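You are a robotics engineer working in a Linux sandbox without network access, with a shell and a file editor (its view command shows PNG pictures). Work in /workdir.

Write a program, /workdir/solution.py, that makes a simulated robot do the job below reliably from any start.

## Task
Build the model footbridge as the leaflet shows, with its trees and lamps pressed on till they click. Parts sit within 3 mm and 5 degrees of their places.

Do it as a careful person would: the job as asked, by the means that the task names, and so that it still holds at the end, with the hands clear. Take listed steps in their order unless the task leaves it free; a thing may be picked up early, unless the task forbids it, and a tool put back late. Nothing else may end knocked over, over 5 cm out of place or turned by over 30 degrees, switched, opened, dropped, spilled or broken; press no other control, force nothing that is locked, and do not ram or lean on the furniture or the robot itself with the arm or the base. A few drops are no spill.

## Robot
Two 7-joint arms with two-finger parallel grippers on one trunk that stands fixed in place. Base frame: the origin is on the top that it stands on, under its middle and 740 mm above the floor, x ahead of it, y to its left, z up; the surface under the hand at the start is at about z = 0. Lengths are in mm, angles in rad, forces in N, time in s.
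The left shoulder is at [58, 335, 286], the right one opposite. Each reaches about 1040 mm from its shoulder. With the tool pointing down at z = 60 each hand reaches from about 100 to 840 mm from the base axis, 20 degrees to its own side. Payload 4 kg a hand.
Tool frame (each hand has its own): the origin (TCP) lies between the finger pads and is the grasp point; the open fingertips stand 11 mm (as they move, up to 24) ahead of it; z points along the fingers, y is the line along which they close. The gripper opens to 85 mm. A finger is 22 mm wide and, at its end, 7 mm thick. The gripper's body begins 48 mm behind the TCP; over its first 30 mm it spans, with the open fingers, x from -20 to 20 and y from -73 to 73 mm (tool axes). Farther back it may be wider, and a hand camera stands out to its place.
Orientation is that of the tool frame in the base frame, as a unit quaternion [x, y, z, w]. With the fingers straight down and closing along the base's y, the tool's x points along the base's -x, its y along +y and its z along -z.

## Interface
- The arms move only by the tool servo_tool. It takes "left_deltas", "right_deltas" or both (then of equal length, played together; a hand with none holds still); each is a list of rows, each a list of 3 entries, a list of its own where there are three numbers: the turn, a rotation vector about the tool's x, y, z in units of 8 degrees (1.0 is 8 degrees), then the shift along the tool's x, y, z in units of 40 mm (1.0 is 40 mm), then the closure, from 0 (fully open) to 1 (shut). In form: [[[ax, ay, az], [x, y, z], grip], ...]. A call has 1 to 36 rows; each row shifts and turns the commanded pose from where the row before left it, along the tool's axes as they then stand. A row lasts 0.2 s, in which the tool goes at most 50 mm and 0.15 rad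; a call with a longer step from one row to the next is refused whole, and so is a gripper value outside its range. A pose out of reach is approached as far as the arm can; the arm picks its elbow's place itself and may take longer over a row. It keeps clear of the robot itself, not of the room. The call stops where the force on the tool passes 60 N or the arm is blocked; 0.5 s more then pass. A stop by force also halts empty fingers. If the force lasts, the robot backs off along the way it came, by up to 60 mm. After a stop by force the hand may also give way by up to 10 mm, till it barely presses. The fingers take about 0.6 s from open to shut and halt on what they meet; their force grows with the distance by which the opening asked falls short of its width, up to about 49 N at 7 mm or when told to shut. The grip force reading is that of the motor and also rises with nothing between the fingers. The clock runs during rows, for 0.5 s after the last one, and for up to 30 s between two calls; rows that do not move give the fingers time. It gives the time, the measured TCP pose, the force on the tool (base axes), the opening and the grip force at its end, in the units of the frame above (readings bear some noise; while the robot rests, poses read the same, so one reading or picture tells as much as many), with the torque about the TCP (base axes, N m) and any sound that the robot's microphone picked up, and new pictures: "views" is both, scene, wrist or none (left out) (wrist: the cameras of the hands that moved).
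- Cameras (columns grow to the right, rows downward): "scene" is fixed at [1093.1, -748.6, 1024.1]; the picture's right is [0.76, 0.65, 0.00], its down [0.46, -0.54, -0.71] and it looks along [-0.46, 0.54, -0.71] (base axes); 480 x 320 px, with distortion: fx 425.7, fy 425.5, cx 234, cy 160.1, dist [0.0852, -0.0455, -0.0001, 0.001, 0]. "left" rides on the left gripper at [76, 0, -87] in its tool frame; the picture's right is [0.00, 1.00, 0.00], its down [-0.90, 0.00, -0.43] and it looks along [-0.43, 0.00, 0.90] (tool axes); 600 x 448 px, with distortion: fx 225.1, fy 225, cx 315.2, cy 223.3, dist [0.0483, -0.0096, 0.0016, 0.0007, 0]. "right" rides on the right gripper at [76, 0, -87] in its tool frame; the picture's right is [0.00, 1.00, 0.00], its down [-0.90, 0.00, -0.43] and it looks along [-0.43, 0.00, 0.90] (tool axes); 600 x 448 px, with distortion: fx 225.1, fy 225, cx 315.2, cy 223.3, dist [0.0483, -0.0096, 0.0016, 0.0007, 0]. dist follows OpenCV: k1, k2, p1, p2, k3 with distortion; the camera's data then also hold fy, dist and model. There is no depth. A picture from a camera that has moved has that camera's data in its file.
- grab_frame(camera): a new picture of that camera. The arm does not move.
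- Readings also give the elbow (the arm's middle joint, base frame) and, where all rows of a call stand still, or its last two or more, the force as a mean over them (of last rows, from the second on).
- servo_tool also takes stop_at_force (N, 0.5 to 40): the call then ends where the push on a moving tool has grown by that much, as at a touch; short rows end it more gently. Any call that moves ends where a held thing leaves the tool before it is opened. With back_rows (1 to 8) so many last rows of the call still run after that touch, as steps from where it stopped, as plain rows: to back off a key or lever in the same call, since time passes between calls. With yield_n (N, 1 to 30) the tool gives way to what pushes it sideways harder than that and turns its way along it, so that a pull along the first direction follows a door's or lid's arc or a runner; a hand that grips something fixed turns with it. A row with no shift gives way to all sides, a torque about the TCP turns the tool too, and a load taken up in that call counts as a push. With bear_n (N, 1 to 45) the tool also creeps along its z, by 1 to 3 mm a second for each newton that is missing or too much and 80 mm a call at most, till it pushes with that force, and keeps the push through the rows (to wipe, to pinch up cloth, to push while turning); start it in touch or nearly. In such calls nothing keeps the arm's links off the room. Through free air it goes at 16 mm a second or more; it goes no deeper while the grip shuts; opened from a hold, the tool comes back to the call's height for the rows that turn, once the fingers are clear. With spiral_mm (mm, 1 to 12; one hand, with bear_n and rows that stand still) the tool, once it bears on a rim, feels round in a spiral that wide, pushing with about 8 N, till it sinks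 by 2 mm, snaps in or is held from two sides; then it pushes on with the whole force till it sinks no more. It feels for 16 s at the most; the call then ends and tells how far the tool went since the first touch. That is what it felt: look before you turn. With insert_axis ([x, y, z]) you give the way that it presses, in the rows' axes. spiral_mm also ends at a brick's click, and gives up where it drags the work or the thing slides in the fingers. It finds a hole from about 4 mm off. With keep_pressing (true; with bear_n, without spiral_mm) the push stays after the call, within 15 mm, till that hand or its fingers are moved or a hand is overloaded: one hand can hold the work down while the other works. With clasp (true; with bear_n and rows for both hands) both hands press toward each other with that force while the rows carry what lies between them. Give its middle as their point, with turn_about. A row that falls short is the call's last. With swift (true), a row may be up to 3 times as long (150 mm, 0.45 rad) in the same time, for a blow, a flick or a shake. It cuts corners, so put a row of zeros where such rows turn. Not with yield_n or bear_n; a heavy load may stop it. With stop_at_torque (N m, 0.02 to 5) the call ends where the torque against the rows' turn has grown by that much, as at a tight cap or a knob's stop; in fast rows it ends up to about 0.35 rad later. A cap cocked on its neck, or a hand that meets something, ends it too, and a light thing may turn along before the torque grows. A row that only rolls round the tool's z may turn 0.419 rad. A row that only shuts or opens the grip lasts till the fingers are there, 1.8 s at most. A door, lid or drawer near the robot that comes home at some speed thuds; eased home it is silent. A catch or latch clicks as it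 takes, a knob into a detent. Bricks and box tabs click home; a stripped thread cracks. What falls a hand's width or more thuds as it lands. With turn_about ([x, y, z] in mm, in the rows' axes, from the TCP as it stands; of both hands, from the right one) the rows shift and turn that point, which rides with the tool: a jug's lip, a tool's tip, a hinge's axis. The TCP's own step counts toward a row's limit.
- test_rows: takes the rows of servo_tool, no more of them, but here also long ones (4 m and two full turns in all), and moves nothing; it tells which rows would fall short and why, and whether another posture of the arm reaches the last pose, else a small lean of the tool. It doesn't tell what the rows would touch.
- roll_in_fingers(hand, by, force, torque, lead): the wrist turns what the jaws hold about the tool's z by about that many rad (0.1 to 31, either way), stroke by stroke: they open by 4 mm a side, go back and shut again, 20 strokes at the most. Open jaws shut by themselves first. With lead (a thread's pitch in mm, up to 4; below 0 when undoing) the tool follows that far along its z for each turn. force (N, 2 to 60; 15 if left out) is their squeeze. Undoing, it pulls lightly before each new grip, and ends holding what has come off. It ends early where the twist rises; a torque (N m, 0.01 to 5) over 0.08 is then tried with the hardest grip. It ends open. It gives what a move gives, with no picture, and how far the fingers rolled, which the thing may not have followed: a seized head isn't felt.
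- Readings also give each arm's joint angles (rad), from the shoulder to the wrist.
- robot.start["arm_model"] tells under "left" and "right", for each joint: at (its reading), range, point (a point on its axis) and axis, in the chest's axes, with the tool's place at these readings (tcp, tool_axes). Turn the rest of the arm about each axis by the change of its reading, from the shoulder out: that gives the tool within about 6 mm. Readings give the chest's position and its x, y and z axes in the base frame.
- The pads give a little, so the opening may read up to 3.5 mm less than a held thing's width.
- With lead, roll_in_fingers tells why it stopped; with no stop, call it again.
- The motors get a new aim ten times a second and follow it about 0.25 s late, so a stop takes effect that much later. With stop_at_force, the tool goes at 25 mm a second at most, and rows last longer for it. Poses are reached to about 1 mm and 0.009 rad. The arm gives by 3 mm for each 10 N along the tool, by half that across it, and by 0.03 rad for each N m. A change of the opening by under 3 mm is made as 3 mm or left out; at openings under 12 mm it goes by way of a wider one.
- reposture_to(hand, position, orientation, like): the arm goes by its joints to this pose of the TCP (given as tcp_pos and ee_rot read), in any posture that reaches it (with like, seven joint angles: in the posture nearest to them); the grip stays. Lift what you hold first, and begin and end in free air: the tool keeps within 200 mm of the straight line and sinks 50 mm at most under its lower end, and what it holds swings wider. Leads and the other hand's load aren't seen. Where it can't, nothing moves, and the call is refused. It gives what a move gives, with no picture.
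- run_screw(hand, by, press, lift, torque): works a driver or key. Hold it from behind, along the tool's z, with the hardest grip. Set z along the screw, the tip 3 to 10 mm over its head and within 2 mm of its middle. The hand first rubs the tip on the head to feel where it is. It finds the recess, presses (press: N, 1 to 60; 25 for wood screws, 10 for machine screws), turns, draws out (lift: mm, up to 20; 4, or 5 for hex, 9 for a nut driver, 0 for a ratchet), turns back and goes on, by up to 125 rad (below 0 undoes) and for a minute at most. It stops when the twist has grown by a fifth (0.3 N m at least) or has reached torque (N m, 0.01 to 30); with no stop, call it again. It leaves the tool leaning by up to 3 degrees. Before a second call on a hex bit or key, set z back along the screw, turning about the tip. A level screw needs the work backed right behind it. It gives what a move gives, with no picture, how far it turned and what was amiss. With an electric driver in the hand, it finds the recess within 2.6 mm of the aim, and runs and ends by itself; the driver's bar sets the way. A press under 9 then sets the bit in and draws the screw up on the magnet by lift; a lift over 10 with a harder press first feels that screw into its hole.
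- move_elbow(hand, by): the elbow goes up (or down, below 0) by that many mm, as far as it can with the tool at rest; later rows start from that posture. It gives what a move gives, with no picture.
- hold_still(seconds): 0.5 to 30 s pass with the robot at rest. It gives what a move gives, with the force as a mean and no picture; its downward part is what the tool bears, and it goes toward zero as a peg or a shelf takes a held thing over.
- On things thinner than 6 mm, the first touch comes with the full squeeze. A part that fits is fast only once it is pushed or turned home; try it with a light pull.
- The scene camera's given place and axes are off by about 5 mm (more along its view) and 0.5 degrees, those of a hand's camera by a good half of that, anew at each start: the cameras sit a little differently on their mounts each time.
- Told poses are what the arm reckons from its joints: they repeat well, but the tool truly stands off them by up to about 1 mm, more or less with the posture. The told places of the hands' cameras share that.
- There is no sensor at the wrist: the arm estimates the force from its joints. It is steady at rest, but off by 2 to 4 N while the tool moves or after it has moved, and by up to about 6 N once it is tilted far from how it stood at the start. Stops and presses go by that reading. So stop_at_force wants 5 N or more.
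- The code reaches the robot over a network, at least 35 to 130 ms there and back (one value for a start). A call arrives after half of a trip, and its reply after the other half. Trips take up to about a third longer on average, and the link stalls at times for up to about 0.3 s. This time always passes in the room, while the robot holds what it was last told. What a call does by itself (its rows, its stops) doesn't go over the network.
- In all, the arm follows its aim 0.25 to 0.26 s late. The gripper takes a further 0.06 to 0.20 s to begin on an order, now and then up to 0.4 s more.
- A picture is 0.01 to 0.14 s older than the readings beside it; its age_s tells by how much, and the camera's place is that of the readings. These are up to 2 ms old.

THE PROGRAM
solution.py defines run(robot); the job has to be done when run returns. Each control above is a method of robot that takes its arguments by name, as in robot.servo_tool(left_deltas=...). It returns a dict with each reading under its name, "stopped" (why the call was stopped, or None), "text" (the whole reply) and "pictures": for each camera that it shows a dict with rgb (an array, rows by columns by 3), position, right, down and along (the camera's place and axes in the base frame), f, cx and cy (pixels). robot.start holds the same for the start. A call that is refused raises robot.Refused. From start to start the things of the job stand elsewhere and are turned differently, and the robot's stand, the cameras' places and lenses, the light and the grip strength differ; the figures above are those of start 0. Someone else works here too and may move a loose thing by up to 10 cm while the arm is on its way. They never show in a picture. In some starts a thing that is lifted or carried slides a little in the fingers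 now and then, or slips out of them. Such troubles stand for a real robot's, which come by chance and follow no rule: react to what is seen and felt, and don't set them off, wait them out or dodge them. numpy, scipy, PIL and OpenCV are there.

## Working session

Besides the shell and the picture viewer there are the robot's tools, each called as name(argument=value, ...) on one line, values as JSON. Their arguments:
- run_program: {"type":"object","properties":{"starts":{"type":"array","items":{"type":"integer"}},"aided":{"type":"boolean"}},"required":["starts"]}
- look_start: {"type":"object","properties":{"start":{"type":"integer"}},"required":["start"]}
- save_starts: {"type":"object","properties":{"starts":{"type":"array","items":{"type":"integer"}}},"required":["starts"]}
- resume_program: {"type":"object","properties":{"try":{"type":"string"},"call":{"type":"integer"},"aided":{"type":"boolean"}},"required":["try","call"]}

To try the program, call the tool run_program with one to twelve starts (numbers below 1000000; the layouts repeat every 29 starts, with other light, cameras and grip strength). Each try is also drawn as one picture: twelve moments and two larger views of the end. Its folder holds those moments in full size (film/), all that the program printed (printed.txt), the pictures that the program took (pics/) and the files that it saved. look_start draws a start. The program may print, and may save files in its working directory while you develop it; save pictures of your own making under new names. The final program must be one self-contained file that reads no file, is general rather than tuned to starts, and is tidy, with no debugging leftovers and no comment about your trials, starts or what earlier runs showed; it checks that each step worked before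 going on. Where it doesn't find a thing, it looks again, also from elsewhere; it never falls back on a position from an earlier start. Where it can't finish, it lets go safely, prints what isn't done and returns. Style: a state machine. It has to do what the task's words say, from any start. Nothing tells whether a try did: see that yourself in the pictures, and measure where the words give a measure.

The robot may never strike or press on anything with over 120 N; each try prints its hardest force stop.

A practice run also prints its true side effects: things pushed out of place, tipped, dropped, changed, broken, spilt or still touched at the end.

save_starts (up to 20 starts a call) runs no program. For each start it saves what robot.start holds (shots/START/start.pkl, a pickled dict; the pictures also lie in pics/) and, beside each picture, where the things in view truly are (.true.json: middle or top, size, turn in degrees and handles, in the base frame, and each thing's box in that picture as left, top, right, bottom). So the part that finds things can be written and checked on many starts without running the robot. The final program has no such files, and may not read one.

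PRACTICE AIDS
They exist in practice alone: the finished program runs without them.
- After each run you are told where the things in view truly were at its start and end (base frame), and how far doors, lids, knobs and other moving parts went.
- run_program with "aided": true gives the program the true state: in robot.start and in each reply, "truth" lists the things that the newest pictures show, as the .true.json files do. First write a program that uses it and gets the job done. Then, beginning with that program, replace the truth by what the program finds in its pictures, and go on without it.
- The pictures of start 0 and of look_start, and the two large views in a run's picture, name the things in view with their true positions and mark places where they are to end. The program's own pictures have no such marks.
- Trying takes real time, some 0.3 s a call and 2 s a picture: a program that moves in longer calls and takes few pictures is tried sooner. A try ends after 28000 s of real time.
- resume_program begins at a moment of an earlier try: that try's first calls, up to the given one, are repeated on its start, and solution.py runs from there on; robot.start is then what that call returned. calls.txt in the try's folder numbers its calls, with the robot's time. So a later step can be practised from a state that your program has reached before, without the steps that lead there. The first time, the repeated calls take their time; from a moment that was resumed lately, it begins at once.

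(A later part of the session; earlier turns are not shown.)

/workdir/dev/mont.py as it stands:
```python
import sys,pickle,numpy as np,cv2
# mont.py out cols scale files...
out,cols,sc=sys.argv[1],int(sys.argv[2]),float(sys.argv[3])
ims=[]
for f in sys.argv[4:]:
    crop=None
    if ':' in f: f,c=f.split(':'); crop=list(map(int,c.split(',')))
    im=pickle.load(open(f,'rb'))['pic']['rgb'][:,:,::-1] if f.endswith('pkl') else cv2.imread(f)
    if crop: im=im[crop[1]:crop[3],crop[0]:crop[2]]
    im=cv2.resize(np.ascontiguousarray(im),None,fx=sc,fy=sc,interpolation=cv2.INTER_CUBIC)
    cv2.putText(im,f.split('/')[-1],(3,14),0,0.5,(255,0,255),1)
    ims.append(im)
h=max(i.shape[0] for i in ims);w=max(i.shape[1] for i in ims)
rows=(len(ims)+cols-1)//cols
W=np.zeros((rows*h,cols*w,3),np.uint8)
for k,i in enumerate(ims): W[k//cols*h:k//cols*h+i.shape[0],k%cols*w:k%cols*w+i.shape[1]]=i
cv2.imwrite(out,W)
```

View /workdir/pics/a.png

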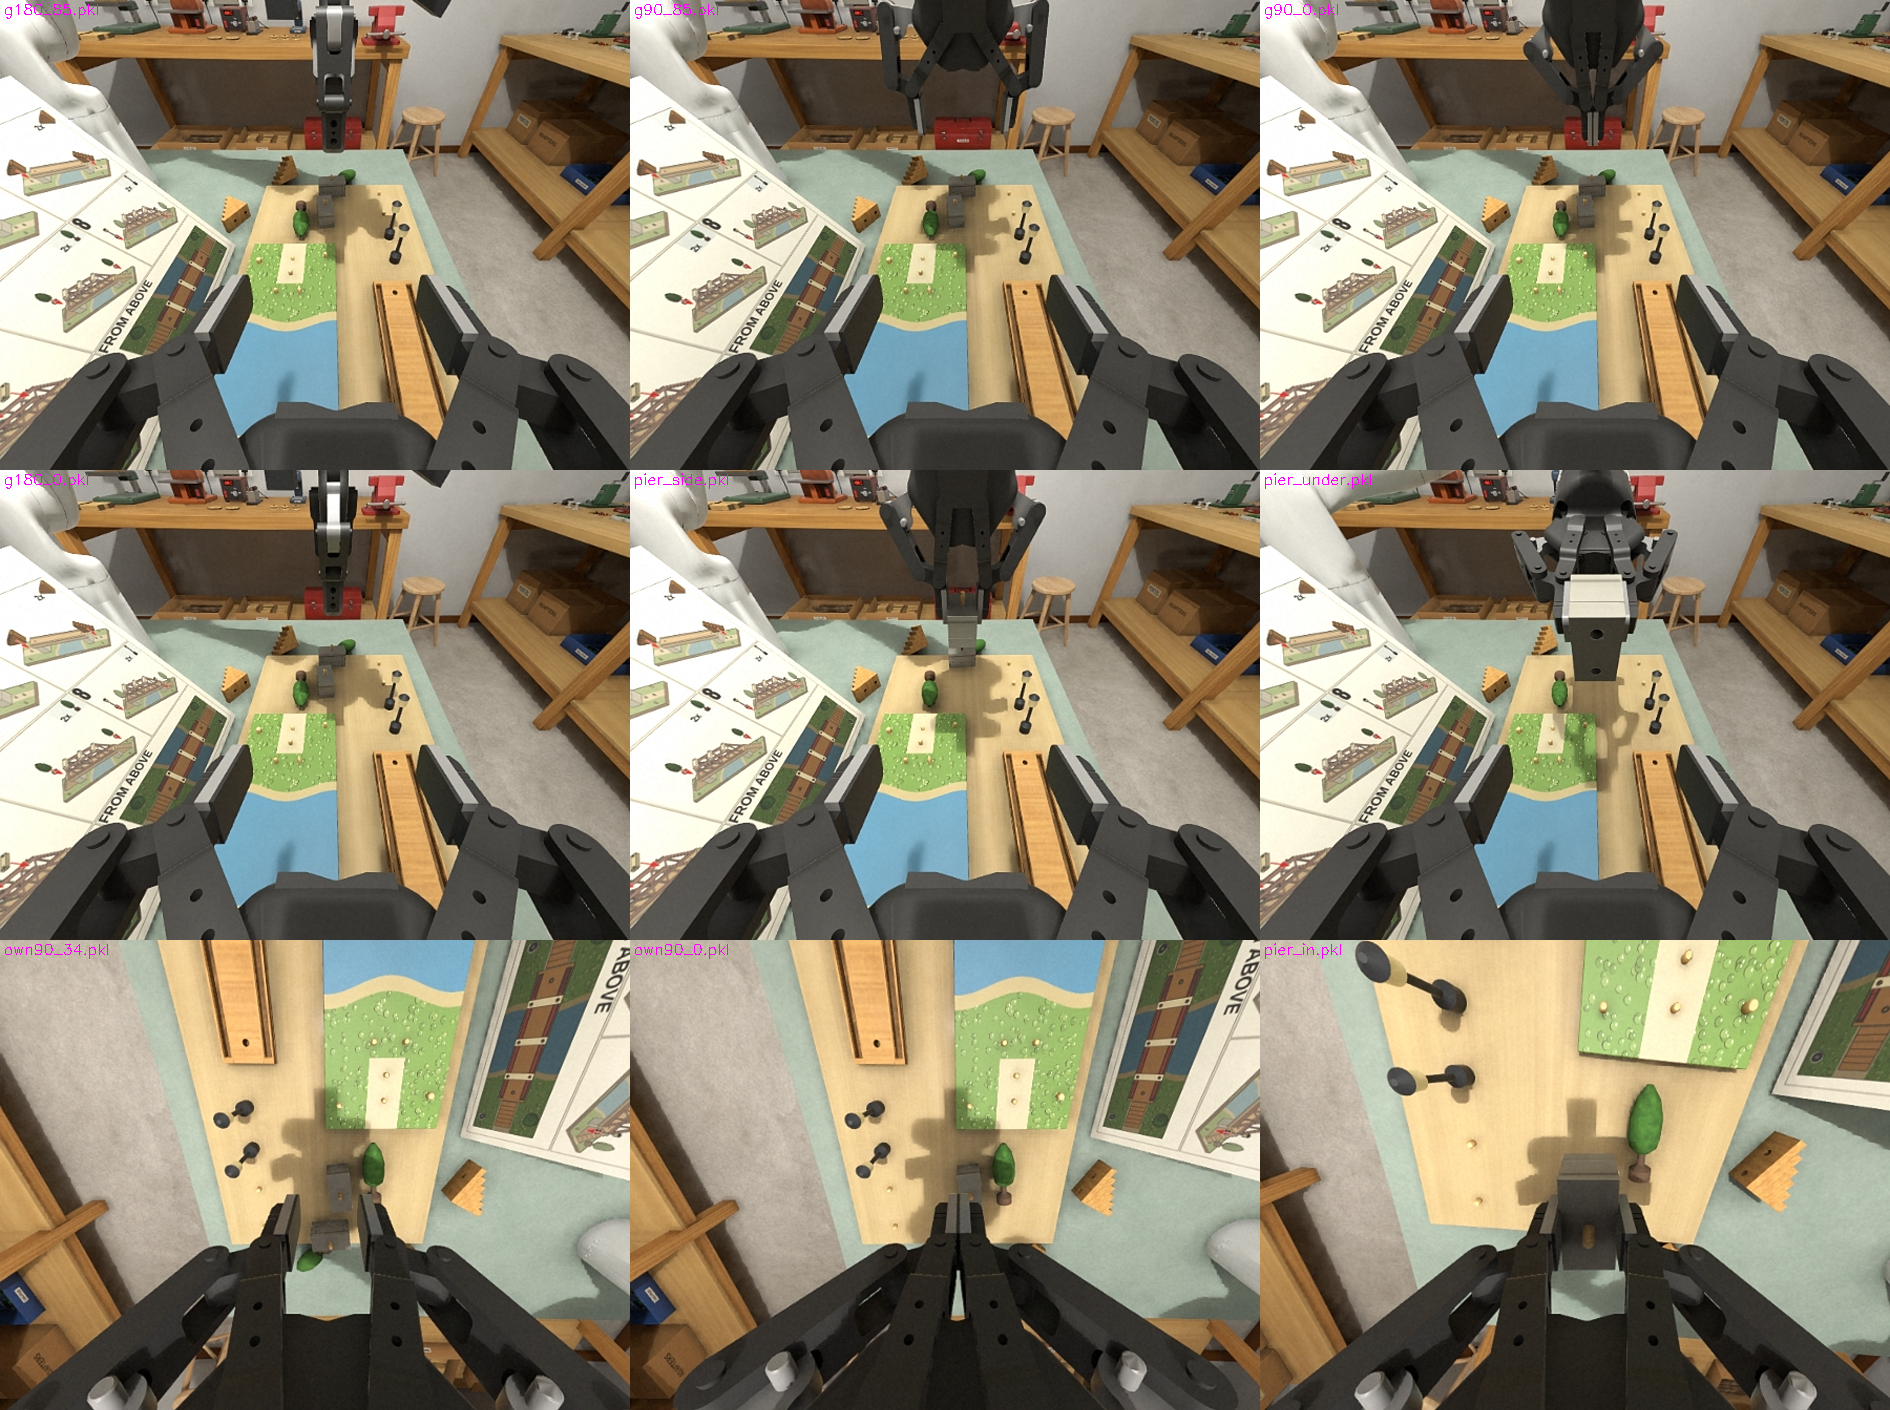

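```bash
cd /workdir; R=runs/004_start0; Q=runs/003_start0; python3 dev/mont.py pics/a.png 4 3.2 $R/pier_under.pkl:245,70,395,220 $R/pier_side.pkl:245,70,395,220 $R/pier_in.pkl:240,180,390,330 $Q/l1.pkl:100,60,250,210 $Q/leaf4.pkl:80,130,230,280 $Q/l2.pkl:460,70,600,220 $R/pier_in.pkl:70,0,220,150 $Q/top2.pkl:45,130,195,280 $Q/l2.pkl:240,130,390,280 $Q/top3.pkl:120,140,270,290 $Q/top2.pkl:230,110,380,260 $Q/top0.pkl:400,10,550,160; python3 dev/mont.py pics/b.png 2 1.6 $R/c0.pkl:0,0,600,330 $R/c1.pkl:0,0,600,330 $R/c3.pkl:0,0,600,330 $R/c4.pkl:0,0,600,330
```

```text
(no output)
```

View /workdir/pics/a.png

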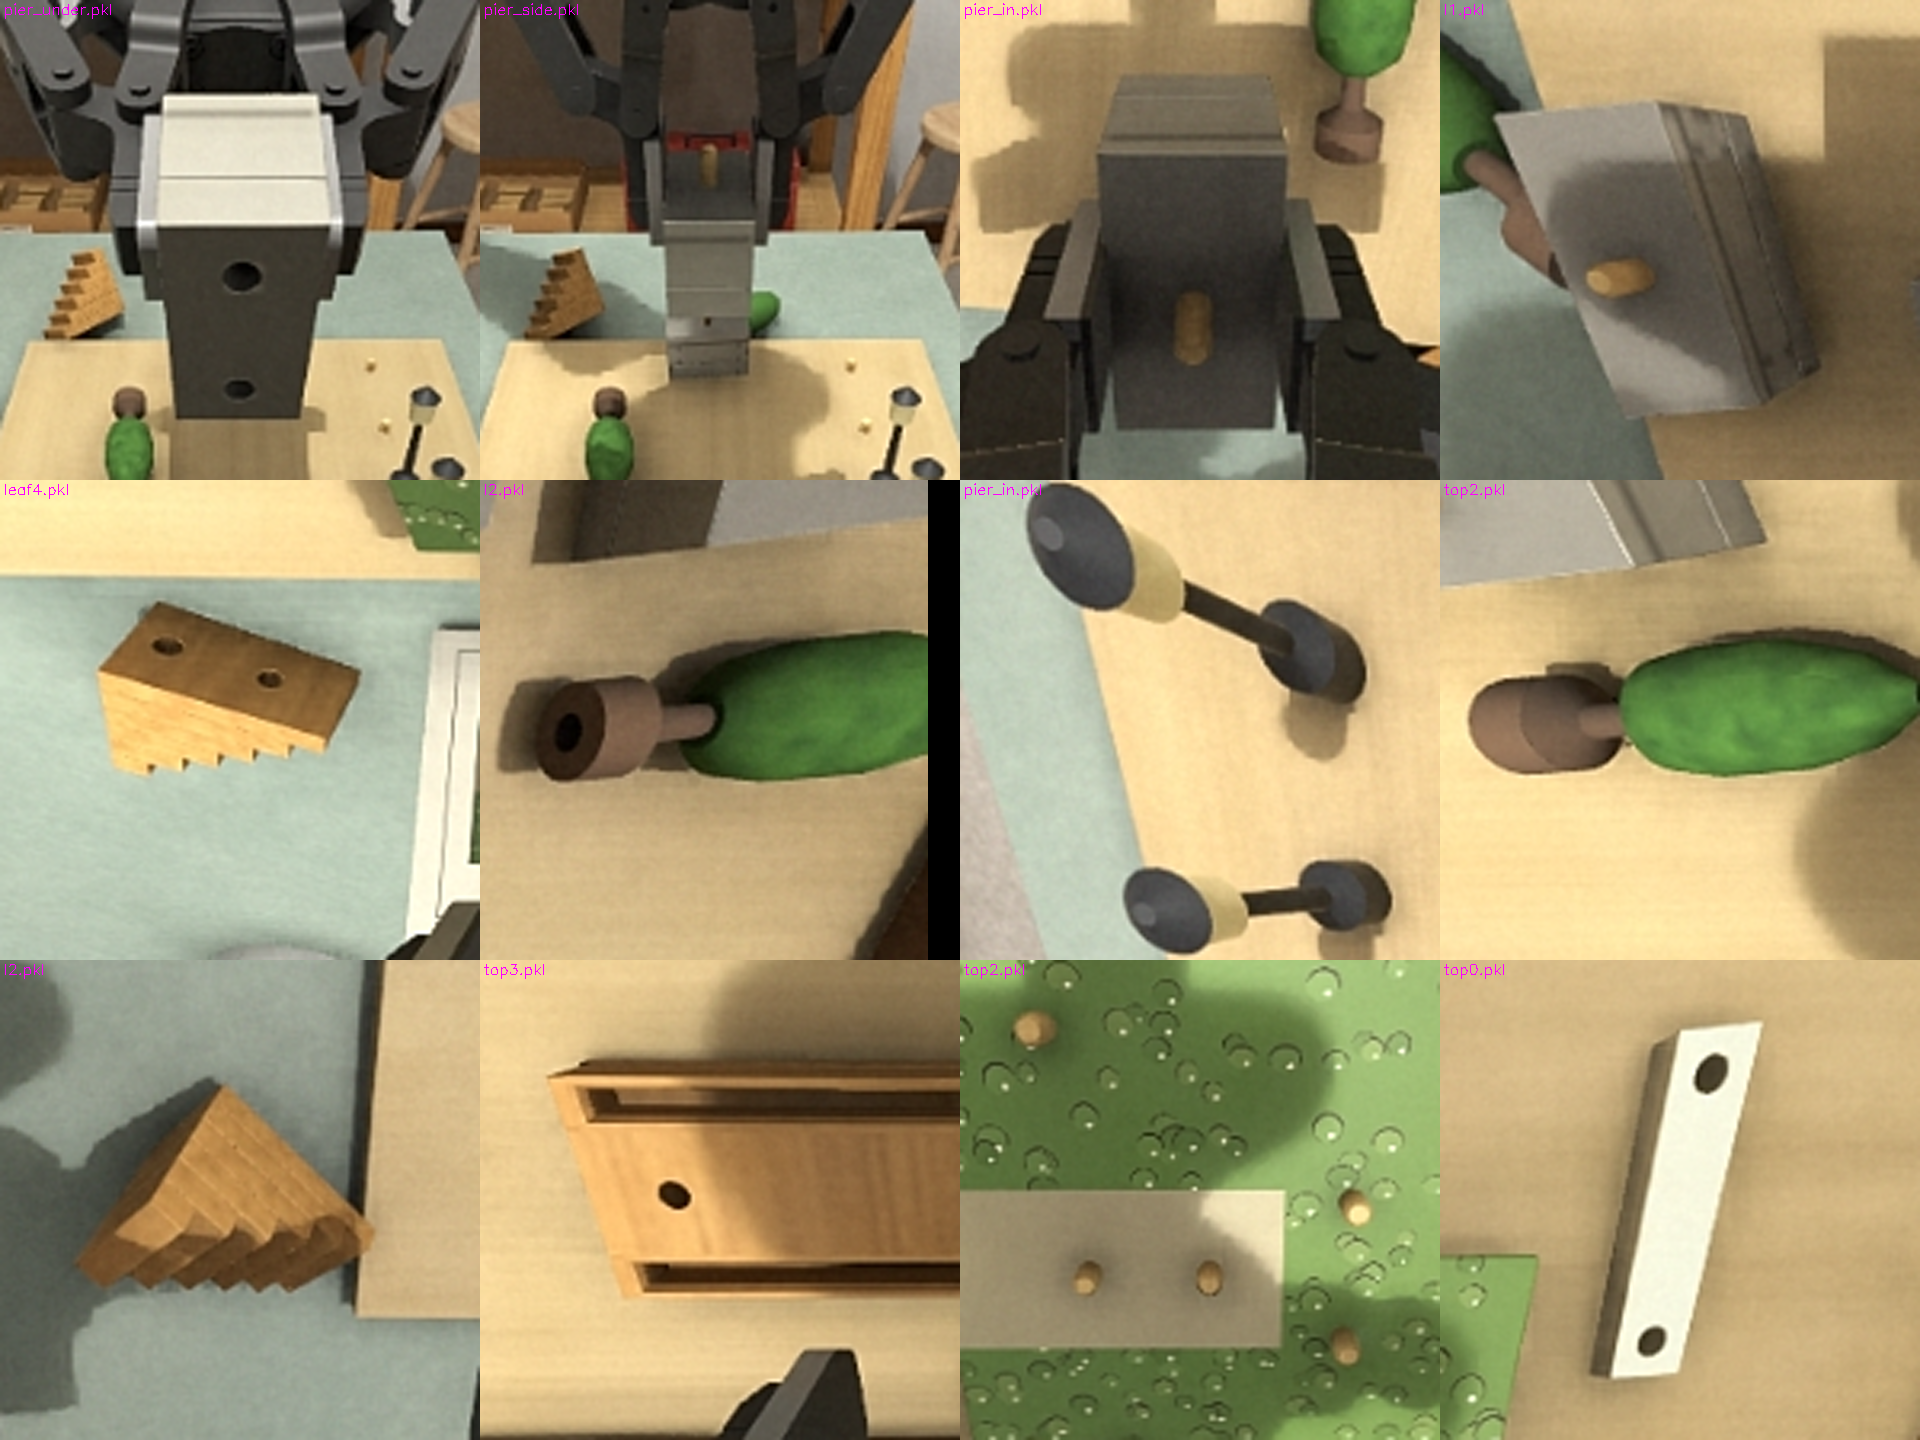

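View /workdir/pics/b.png

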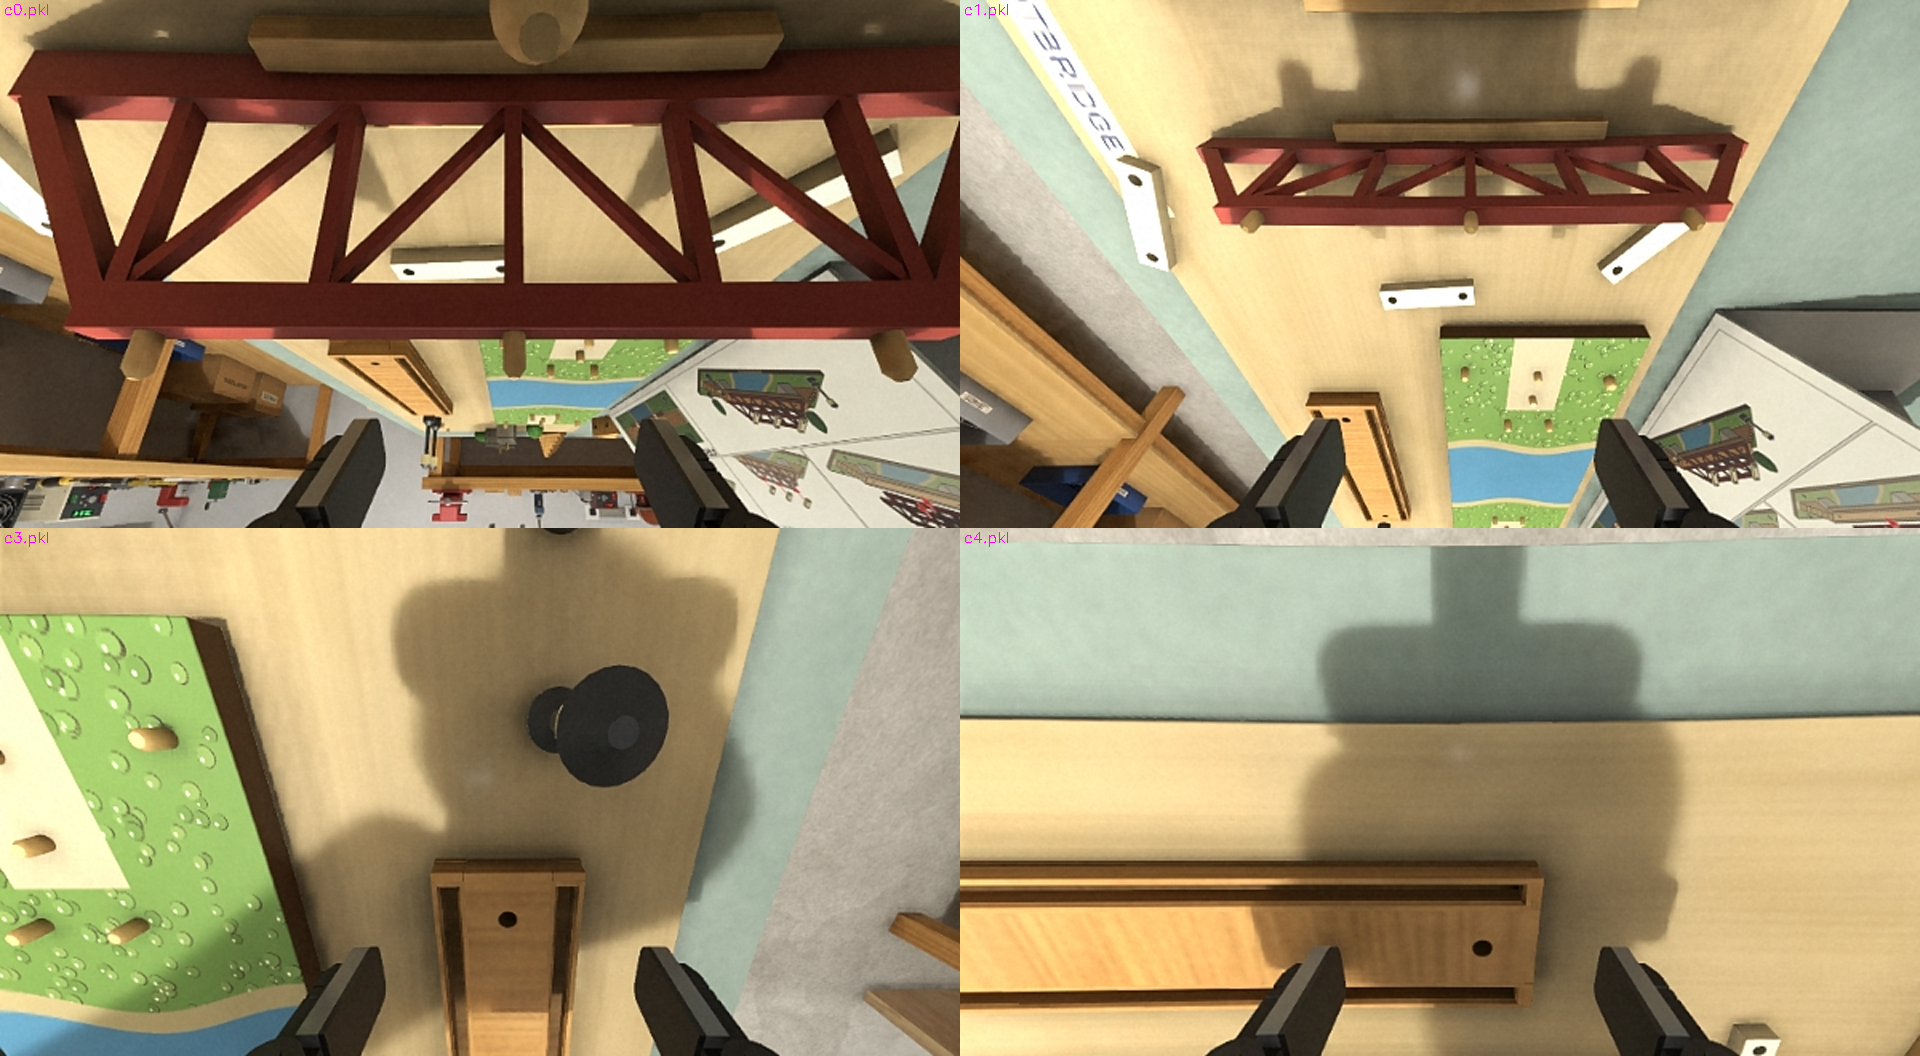

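```bash
mkdir -p /workdir/src; cd /workdir; cat > src/a_geom.py <<'E'
import itertools
from functools import lru_cache

import cv2
import numpy as np
from scipy.spatial import ConvexHull
from scipy.spatial.transform import Rotation

X, Y, Z = np.eye(3)


# ---------------------------------------------------------------- rigid motions (4 x 4, mm)

def frame(rotation=None, place=(0, 0, 0)):
    pose = np.eye(4)
    if rotation is not None:
        pose[:3, :3] = rotation
    pose[:3, 3] = place
    return pose


def shift(*place):
    return frame(None, place if len(place) == 3 else place[0])


def turn(axis, degrees):
    return frame(Rotation.from_rotvec(np.radians(degrees) * np.asarray(axis, float)).as_matrix())


def twist(vector):
    """The motion made of a rotation vector and a shift."""
    return frame(cv2.Rodrigues(np.array(vector[:3], float))[0], vector[3:])


def rotvec(rotation):
    return Rotation.from_matrix(rotation[:3, :3]).as_rotvec()


def inverse(pose):
    return frame(pose[:3, :3].T, -pose[:3, :3].T @ pose[:3, 3])


def carry(pose, points):
    return np.asarray(points, float) @ pose[:3, :3].T + pose[:3, 3]


def unit(vector):
    vector = np.asarray(vector, float)
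    return vector / np.maximum(np.linalg.norm(vector, axis=-1, keepdims=True), 1e-9)


def angle_between(a, b):
    return float(np.degrees(np.arccos(np.clip(unit(a) @ unit(b), -1, 1))))


def heading(vector):
    return float(np.degrees(np.arctan2(vector[1], vector[0])))


def apart(a, b):
    """Distance (mm) and angle (degrees) between two poses."""
    cosine = (np.sum(a[:3, :3] * b[:3, :3]) - 1) / 2
    return float(np.linalg.norm(a[:3, 3] - b[:3, 3])), float(np.degrees(np.arccos(np.clip(cosine, -1, 1))))


def aligning(a, b):
    """The smallest turn that takes direction a to direction b."""
    axis = np.cross(unit(a), unit(b))
    if np.linalg.norm(axis) < 1e-6:
        axis = np.cross(a, X if abs(unit(a)[0]) < 0.9 else Y)
    return turn(unit(axis), angle_between(a, b))


def turned_in_place(pose, rotation):
    return frame(rotation[:3, :3] @ pose[:3, :3], pose[:3, 3])


# ---------------------------------------------------------------- shapes

class Piece:
    """A convex body."""

    def __init__(self, corners, coloured=True):
        corners = np.asarray(corners, float)
        hull = ConvexHull(corners)
        planes = np.unique(np.round(hull.equations, 5), axis=0)
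        self.corners = corners[hull.vertices]
        self.normals, self.offsets = planes[:, :3], planes[:, 3]
        self.middle = (corners.min(0) + corners.max(0)) / 2
        self.radius = np.linalg.norm(corners - self.middle, axis=1).max()
        self.coloured = coloured

    def distance(self, points):
        """Distance to the farthest face plane: below zero inside."""
        return (points @ self.normals.T + self.offsets).max(1)

    def hides(self, points, eye, grown):
        """Whether the piece, grown by a margin, lies between each point and the eye."""
        start = points @ self.normals.T + self.offsets - grown
        rate = self.normals @ eye + self.offsets - grown - start
        rate[np.abs(rate) < 1e-9] = 1e-9
        crossing = -start / rate
        enter = np.where(rate < 0, crossing, 0).max(1)
        leave = np.where(rate > 0, crossing, 1).min(1)
        return enter < leave


class Shape:
    """A union of convex pieces, with samples of the edges that show in a picture."""

    def __init__(self, step=2.0):
        self.step = step
        self.pieces, self.creases, self.lines, self.rings = [], [], [], []

    def samples(self, a, b):
        count = max(1, int(round(np.linalg.norm(b - a) / self.step)))
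        points = a + np.outer((np.arange(count) + 0.5) / count, b - a)
        return np.hstack([points, np.tile(unit(b - a), (count, 1))])

    def prism(self, outline, y0, y1, edges=True, coloured=True):
        """A convex outline in x and z, drawn out along y."""
        near = np.array([[x, y0, z] for x, z in outline], float)
        far = near + (y1 - y0) * Y
        self.pieces.append(Piece(np.vstack([near, far]), coloured))
        if edges:
            for i in range(len(near)):
                self.creases += [self.samples(near[i - 1], near[i]), self.samples(far[i - 1], far[i]),
                                 self.samples(near[i], far[i])]
        return self

    def box(self, x0, x1, y0, y1, z0, z1, edges=True, coloured=True):
        return self.prism([(x0, z0), (x1, z0), (x1, z1), (x0, z1)], y0, y1, edges, coloured)

    def bar(self, a, b, breadth, thickness):
        """A strut between two points in x and z."""
        a, b = np.array(a, float), np.array(b, float)
        side = unit([a[1] - b[1], b[0] - a[0]]) * breadth / 2
        return self.prism([a - side, b - side, b + side, a + side], -thickness / 2, thickness / 2)

    def lathe(self, profile, x=0.0, y=0.0, rims=(), coloured=True, sides=12):
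        """A convex body of revolution about an upright axis; the profile lists (radius, z)."""
        angles = np.arange(sides) * 2 * np.pi / sides
        self.pieces.append(Piece([[x + r * np.cos(a), y + r * np.sin(a), z] for r, z in profile for a in angles],
                                 coloured))
        for (r0, z0), (r1, z1) in zip(profile, profile[1:]):
            count = max(1, int(round(np.hypot(r1 - r0, z1 - z0) / min(self.step, 1.5))))
            outward, upward = unit([z1 - z0, r0 - r1])
            for t in (np.arange(count) + 0.5) / count:
                self.rings.append([x, y, z0 + t * (z1 - z0), r0 + t * (r1 - r0), outward, upward])
        for i in rims:
            self.circle(x, y, profile[i][1], profile[i][0])
        return self

    def circle(self, x, y, z, radius):
        count = max(12, int(2 * np.pi * radius / min(self.step, 1.2)))
        angles = np.arange(count) * 2 * np.pi / count
        cos, sin, zero = np.cos(angles), np.sin(angles), np.zeros(count)
        self.lines.append(np.stack([x + radius * cos, y + radius * sin, z + zero, -sin, cos, zero], 1))
        return self

    def paint(self, corners):
        corners = np.array(corners, float)
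        self.lines += [self.samples(a, b) for a, b in zip(corners, corners[1:])]
        return self

    def finish(self):
        """Drops the seams between pieces and gathers the samples."""
        edges = list(self.lines)
        if self.creases:
            creases = np.vstack(self.creases)
            points, along = creases[:, :3], creases[:, 3:]
            first = unit(np.cross(along, [0.31, 0.57, 0.76]))
            second = np.cross(along, first)
            filled = sum(self.distance(points + 0.1 * (np.cos(a) * first + np.sin(a) * second)) < 0
                         for a in np.arange(16) * np.pi / 8 + 0.05)
            edges.append(creases[(filled < 7) | ((filled > 9) & (filled < 14))])
        edges = np.vstack(edges) if edges else np.zeros((0, 6))
        self.edges = edges[self.distance(edges[:, :3]) > -0.1]
        self.rings = np.array(self.rings).reshape(-1, 6)
        self.corners = np.vstack([piece.corners for piece in self.pieces])
        self.middle = (self.corners.min(0) + self.corners.max(0)) / 2
        self.radius = np.linalg.norm(self.corners - self.middle, axis=1).max()
        return self

    def distance(self, points):
        return np.min([piece.distance(points) for piece in self.pieces], axis=0)

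    def hides(self, points, eye, grown):
        hidden = np.zeros(len(points), bool)
        rays = unit(points - eye)
        for piece in self.pieces:
            to_piece = piece.middle - eye
            near = ~hidden & (to_piece @ to_piece - (rays @ to_piece) ** 2 < (piece.radius + 2 * abs(grown)) ** 2)
            if near.any():
                hidden[near] = piece.hides(points[near], eye, grown)
        return hidden

    def outline(self, eye):
        """Points and directions of the edges and round flanks that are seen from the eye."""
        found = [self.edges]
        if len(self.rings):
            x, y, z, radius, outward, upward = self.rings.T
            cosine = (radius * outward - upward * (eye[2] - z)) / (outward * np.hypot(eye[0] - x, eye[1] - y) + 1e-9)
            for sign in (-1, 1):
                angle = np.arctan2(eye[1] - y, eye[0] - x) + sign * np.arccos(np.clip(cosine, -1, 1))
                cos, sin = np.cos(angle), np.sin(angle)
                points = np.stack([x + radius * cos, y + radius * sin, z], 1)
                normals = np.stack([outward * cos, outward * sin, upward], 1)
                found.append(np.hstack([points, unit(np.cross(normals, points - eye))])[np.abs(cosine) < 0.98])
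        found = np.vstack(found)
        found = found[~self.hides(found[:, :3], eye, -0.06)]
        return found[:, :3], found[:, 3:]
E
cat > dev/meas.py <<'E'
import sys,pickle,glob
exec(open('/workdir/src/a_geom.py').read())
from scipy.optimize import least_squares
np.set_printoptions(precision=2, suppress=True, linewidth=160)
CORR={'left':np.eye(4),'right':np.eye(4)}
class V:
    def __init__(s,f,hand):
        d=pickle.load(open(f,'rb')); p=d['pic']; s.p=p; s.hand=hand; s.name=f
        s.rgb=p['rgb']; R=np.stack([p['right'],p['down'],p['along']],1); u,_,vt=np.linalg.svd(R)
        s.told=frame(u@vt,p['position']); L=d['last']
        s.tool=frame(Rotation.from_quat(L[hand+'_ee_rot']).as_matrix(),L[hand+'_tcp_pos']); s.width=L[hand+'_width']
        s.K=np.array([[p['f'],0,p['cx']],[0,p['fy'],p['cy']],[0,0,1]]); s.dist=np.array(p['dist']); s.own=np.eye(4)
    @property
    def cam(s): return s.told@CORR[s.hand]@s.own
    def proj(s,P):
        q=carry(inverse(s.cam),np.reshape(P,(-1,3)))
        u=cv2.projectPoints(q,np.zeros(3),np.zeros(3),s.K,s.dist)[0][:,0]
        u[(q[:,2]<5)|(np.hypot(q[:,0],q[:,1])>1.8*q[:,2])]=-1000
        return u
    def ray(s,u):
        q=cv2.undistortPointsIter(np.reshape(u,(-1,1,2)).astype(float),s.K,s.dist,None,None,(3,30,1e-8))[:,0]
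        return unit(np.c_[q,np.ones(len(q))]@s.cam[:3,:3].T)
    def ortho(s,T,x0,x1,y0,y1,res):
        xs=np.arange(x0,x1,res);ys=np.arange(y1,y0,-res); gx,gy=np.meshgrid(xs,ys)
        u=s.proj(carry(T,np.c_[gx.ravel(),gy.ravel(),0*gx.ravel()])).reshape(*gx.shape,2).astype(np.float32)
        return cv2.remap(s.rgb,u[...,0],u[...,1],cv2.INTER_CUBIC)
def load(run,names,hand): return [V(f'/workdir/runs/{run}/{n}.pkl',hand) for n in names]
E
cat > dev/ba.py <<'E'
# feature bundle adjustment of the hand cameras on the plane of the baseboard
exec(open('/workdir/dev/meas.py').read())
VS=load('003_start0',['v0','leaf3','leaf4','top0','top1','top2','top3','top5'],'right')+load('004_start0',['c1','c3','g90_0'],'right')+load('003_start0',['l0','l1','l3','l5'],'left')+load('004_start0',['own180_85','own90_85','own135_0','own270_85','pier_in'],'left')
BASE=shift(455,-70,12)@turn(Z,90)
TOP=BASE@shift(0,0,12)
if __name__=='__main__':
    ims=[v.ortho(TOP,-220,220,-85,85,0.7) for v in VS]
    W=np.vstack([np.hstack(ims[i:i+3]) for i in range(0,18,3)])
    cv2.imwrite('/workdir/pics/a.png',W[:,:,::-1])
E
python3 dev/ba.py
```

```text
(no output)
```

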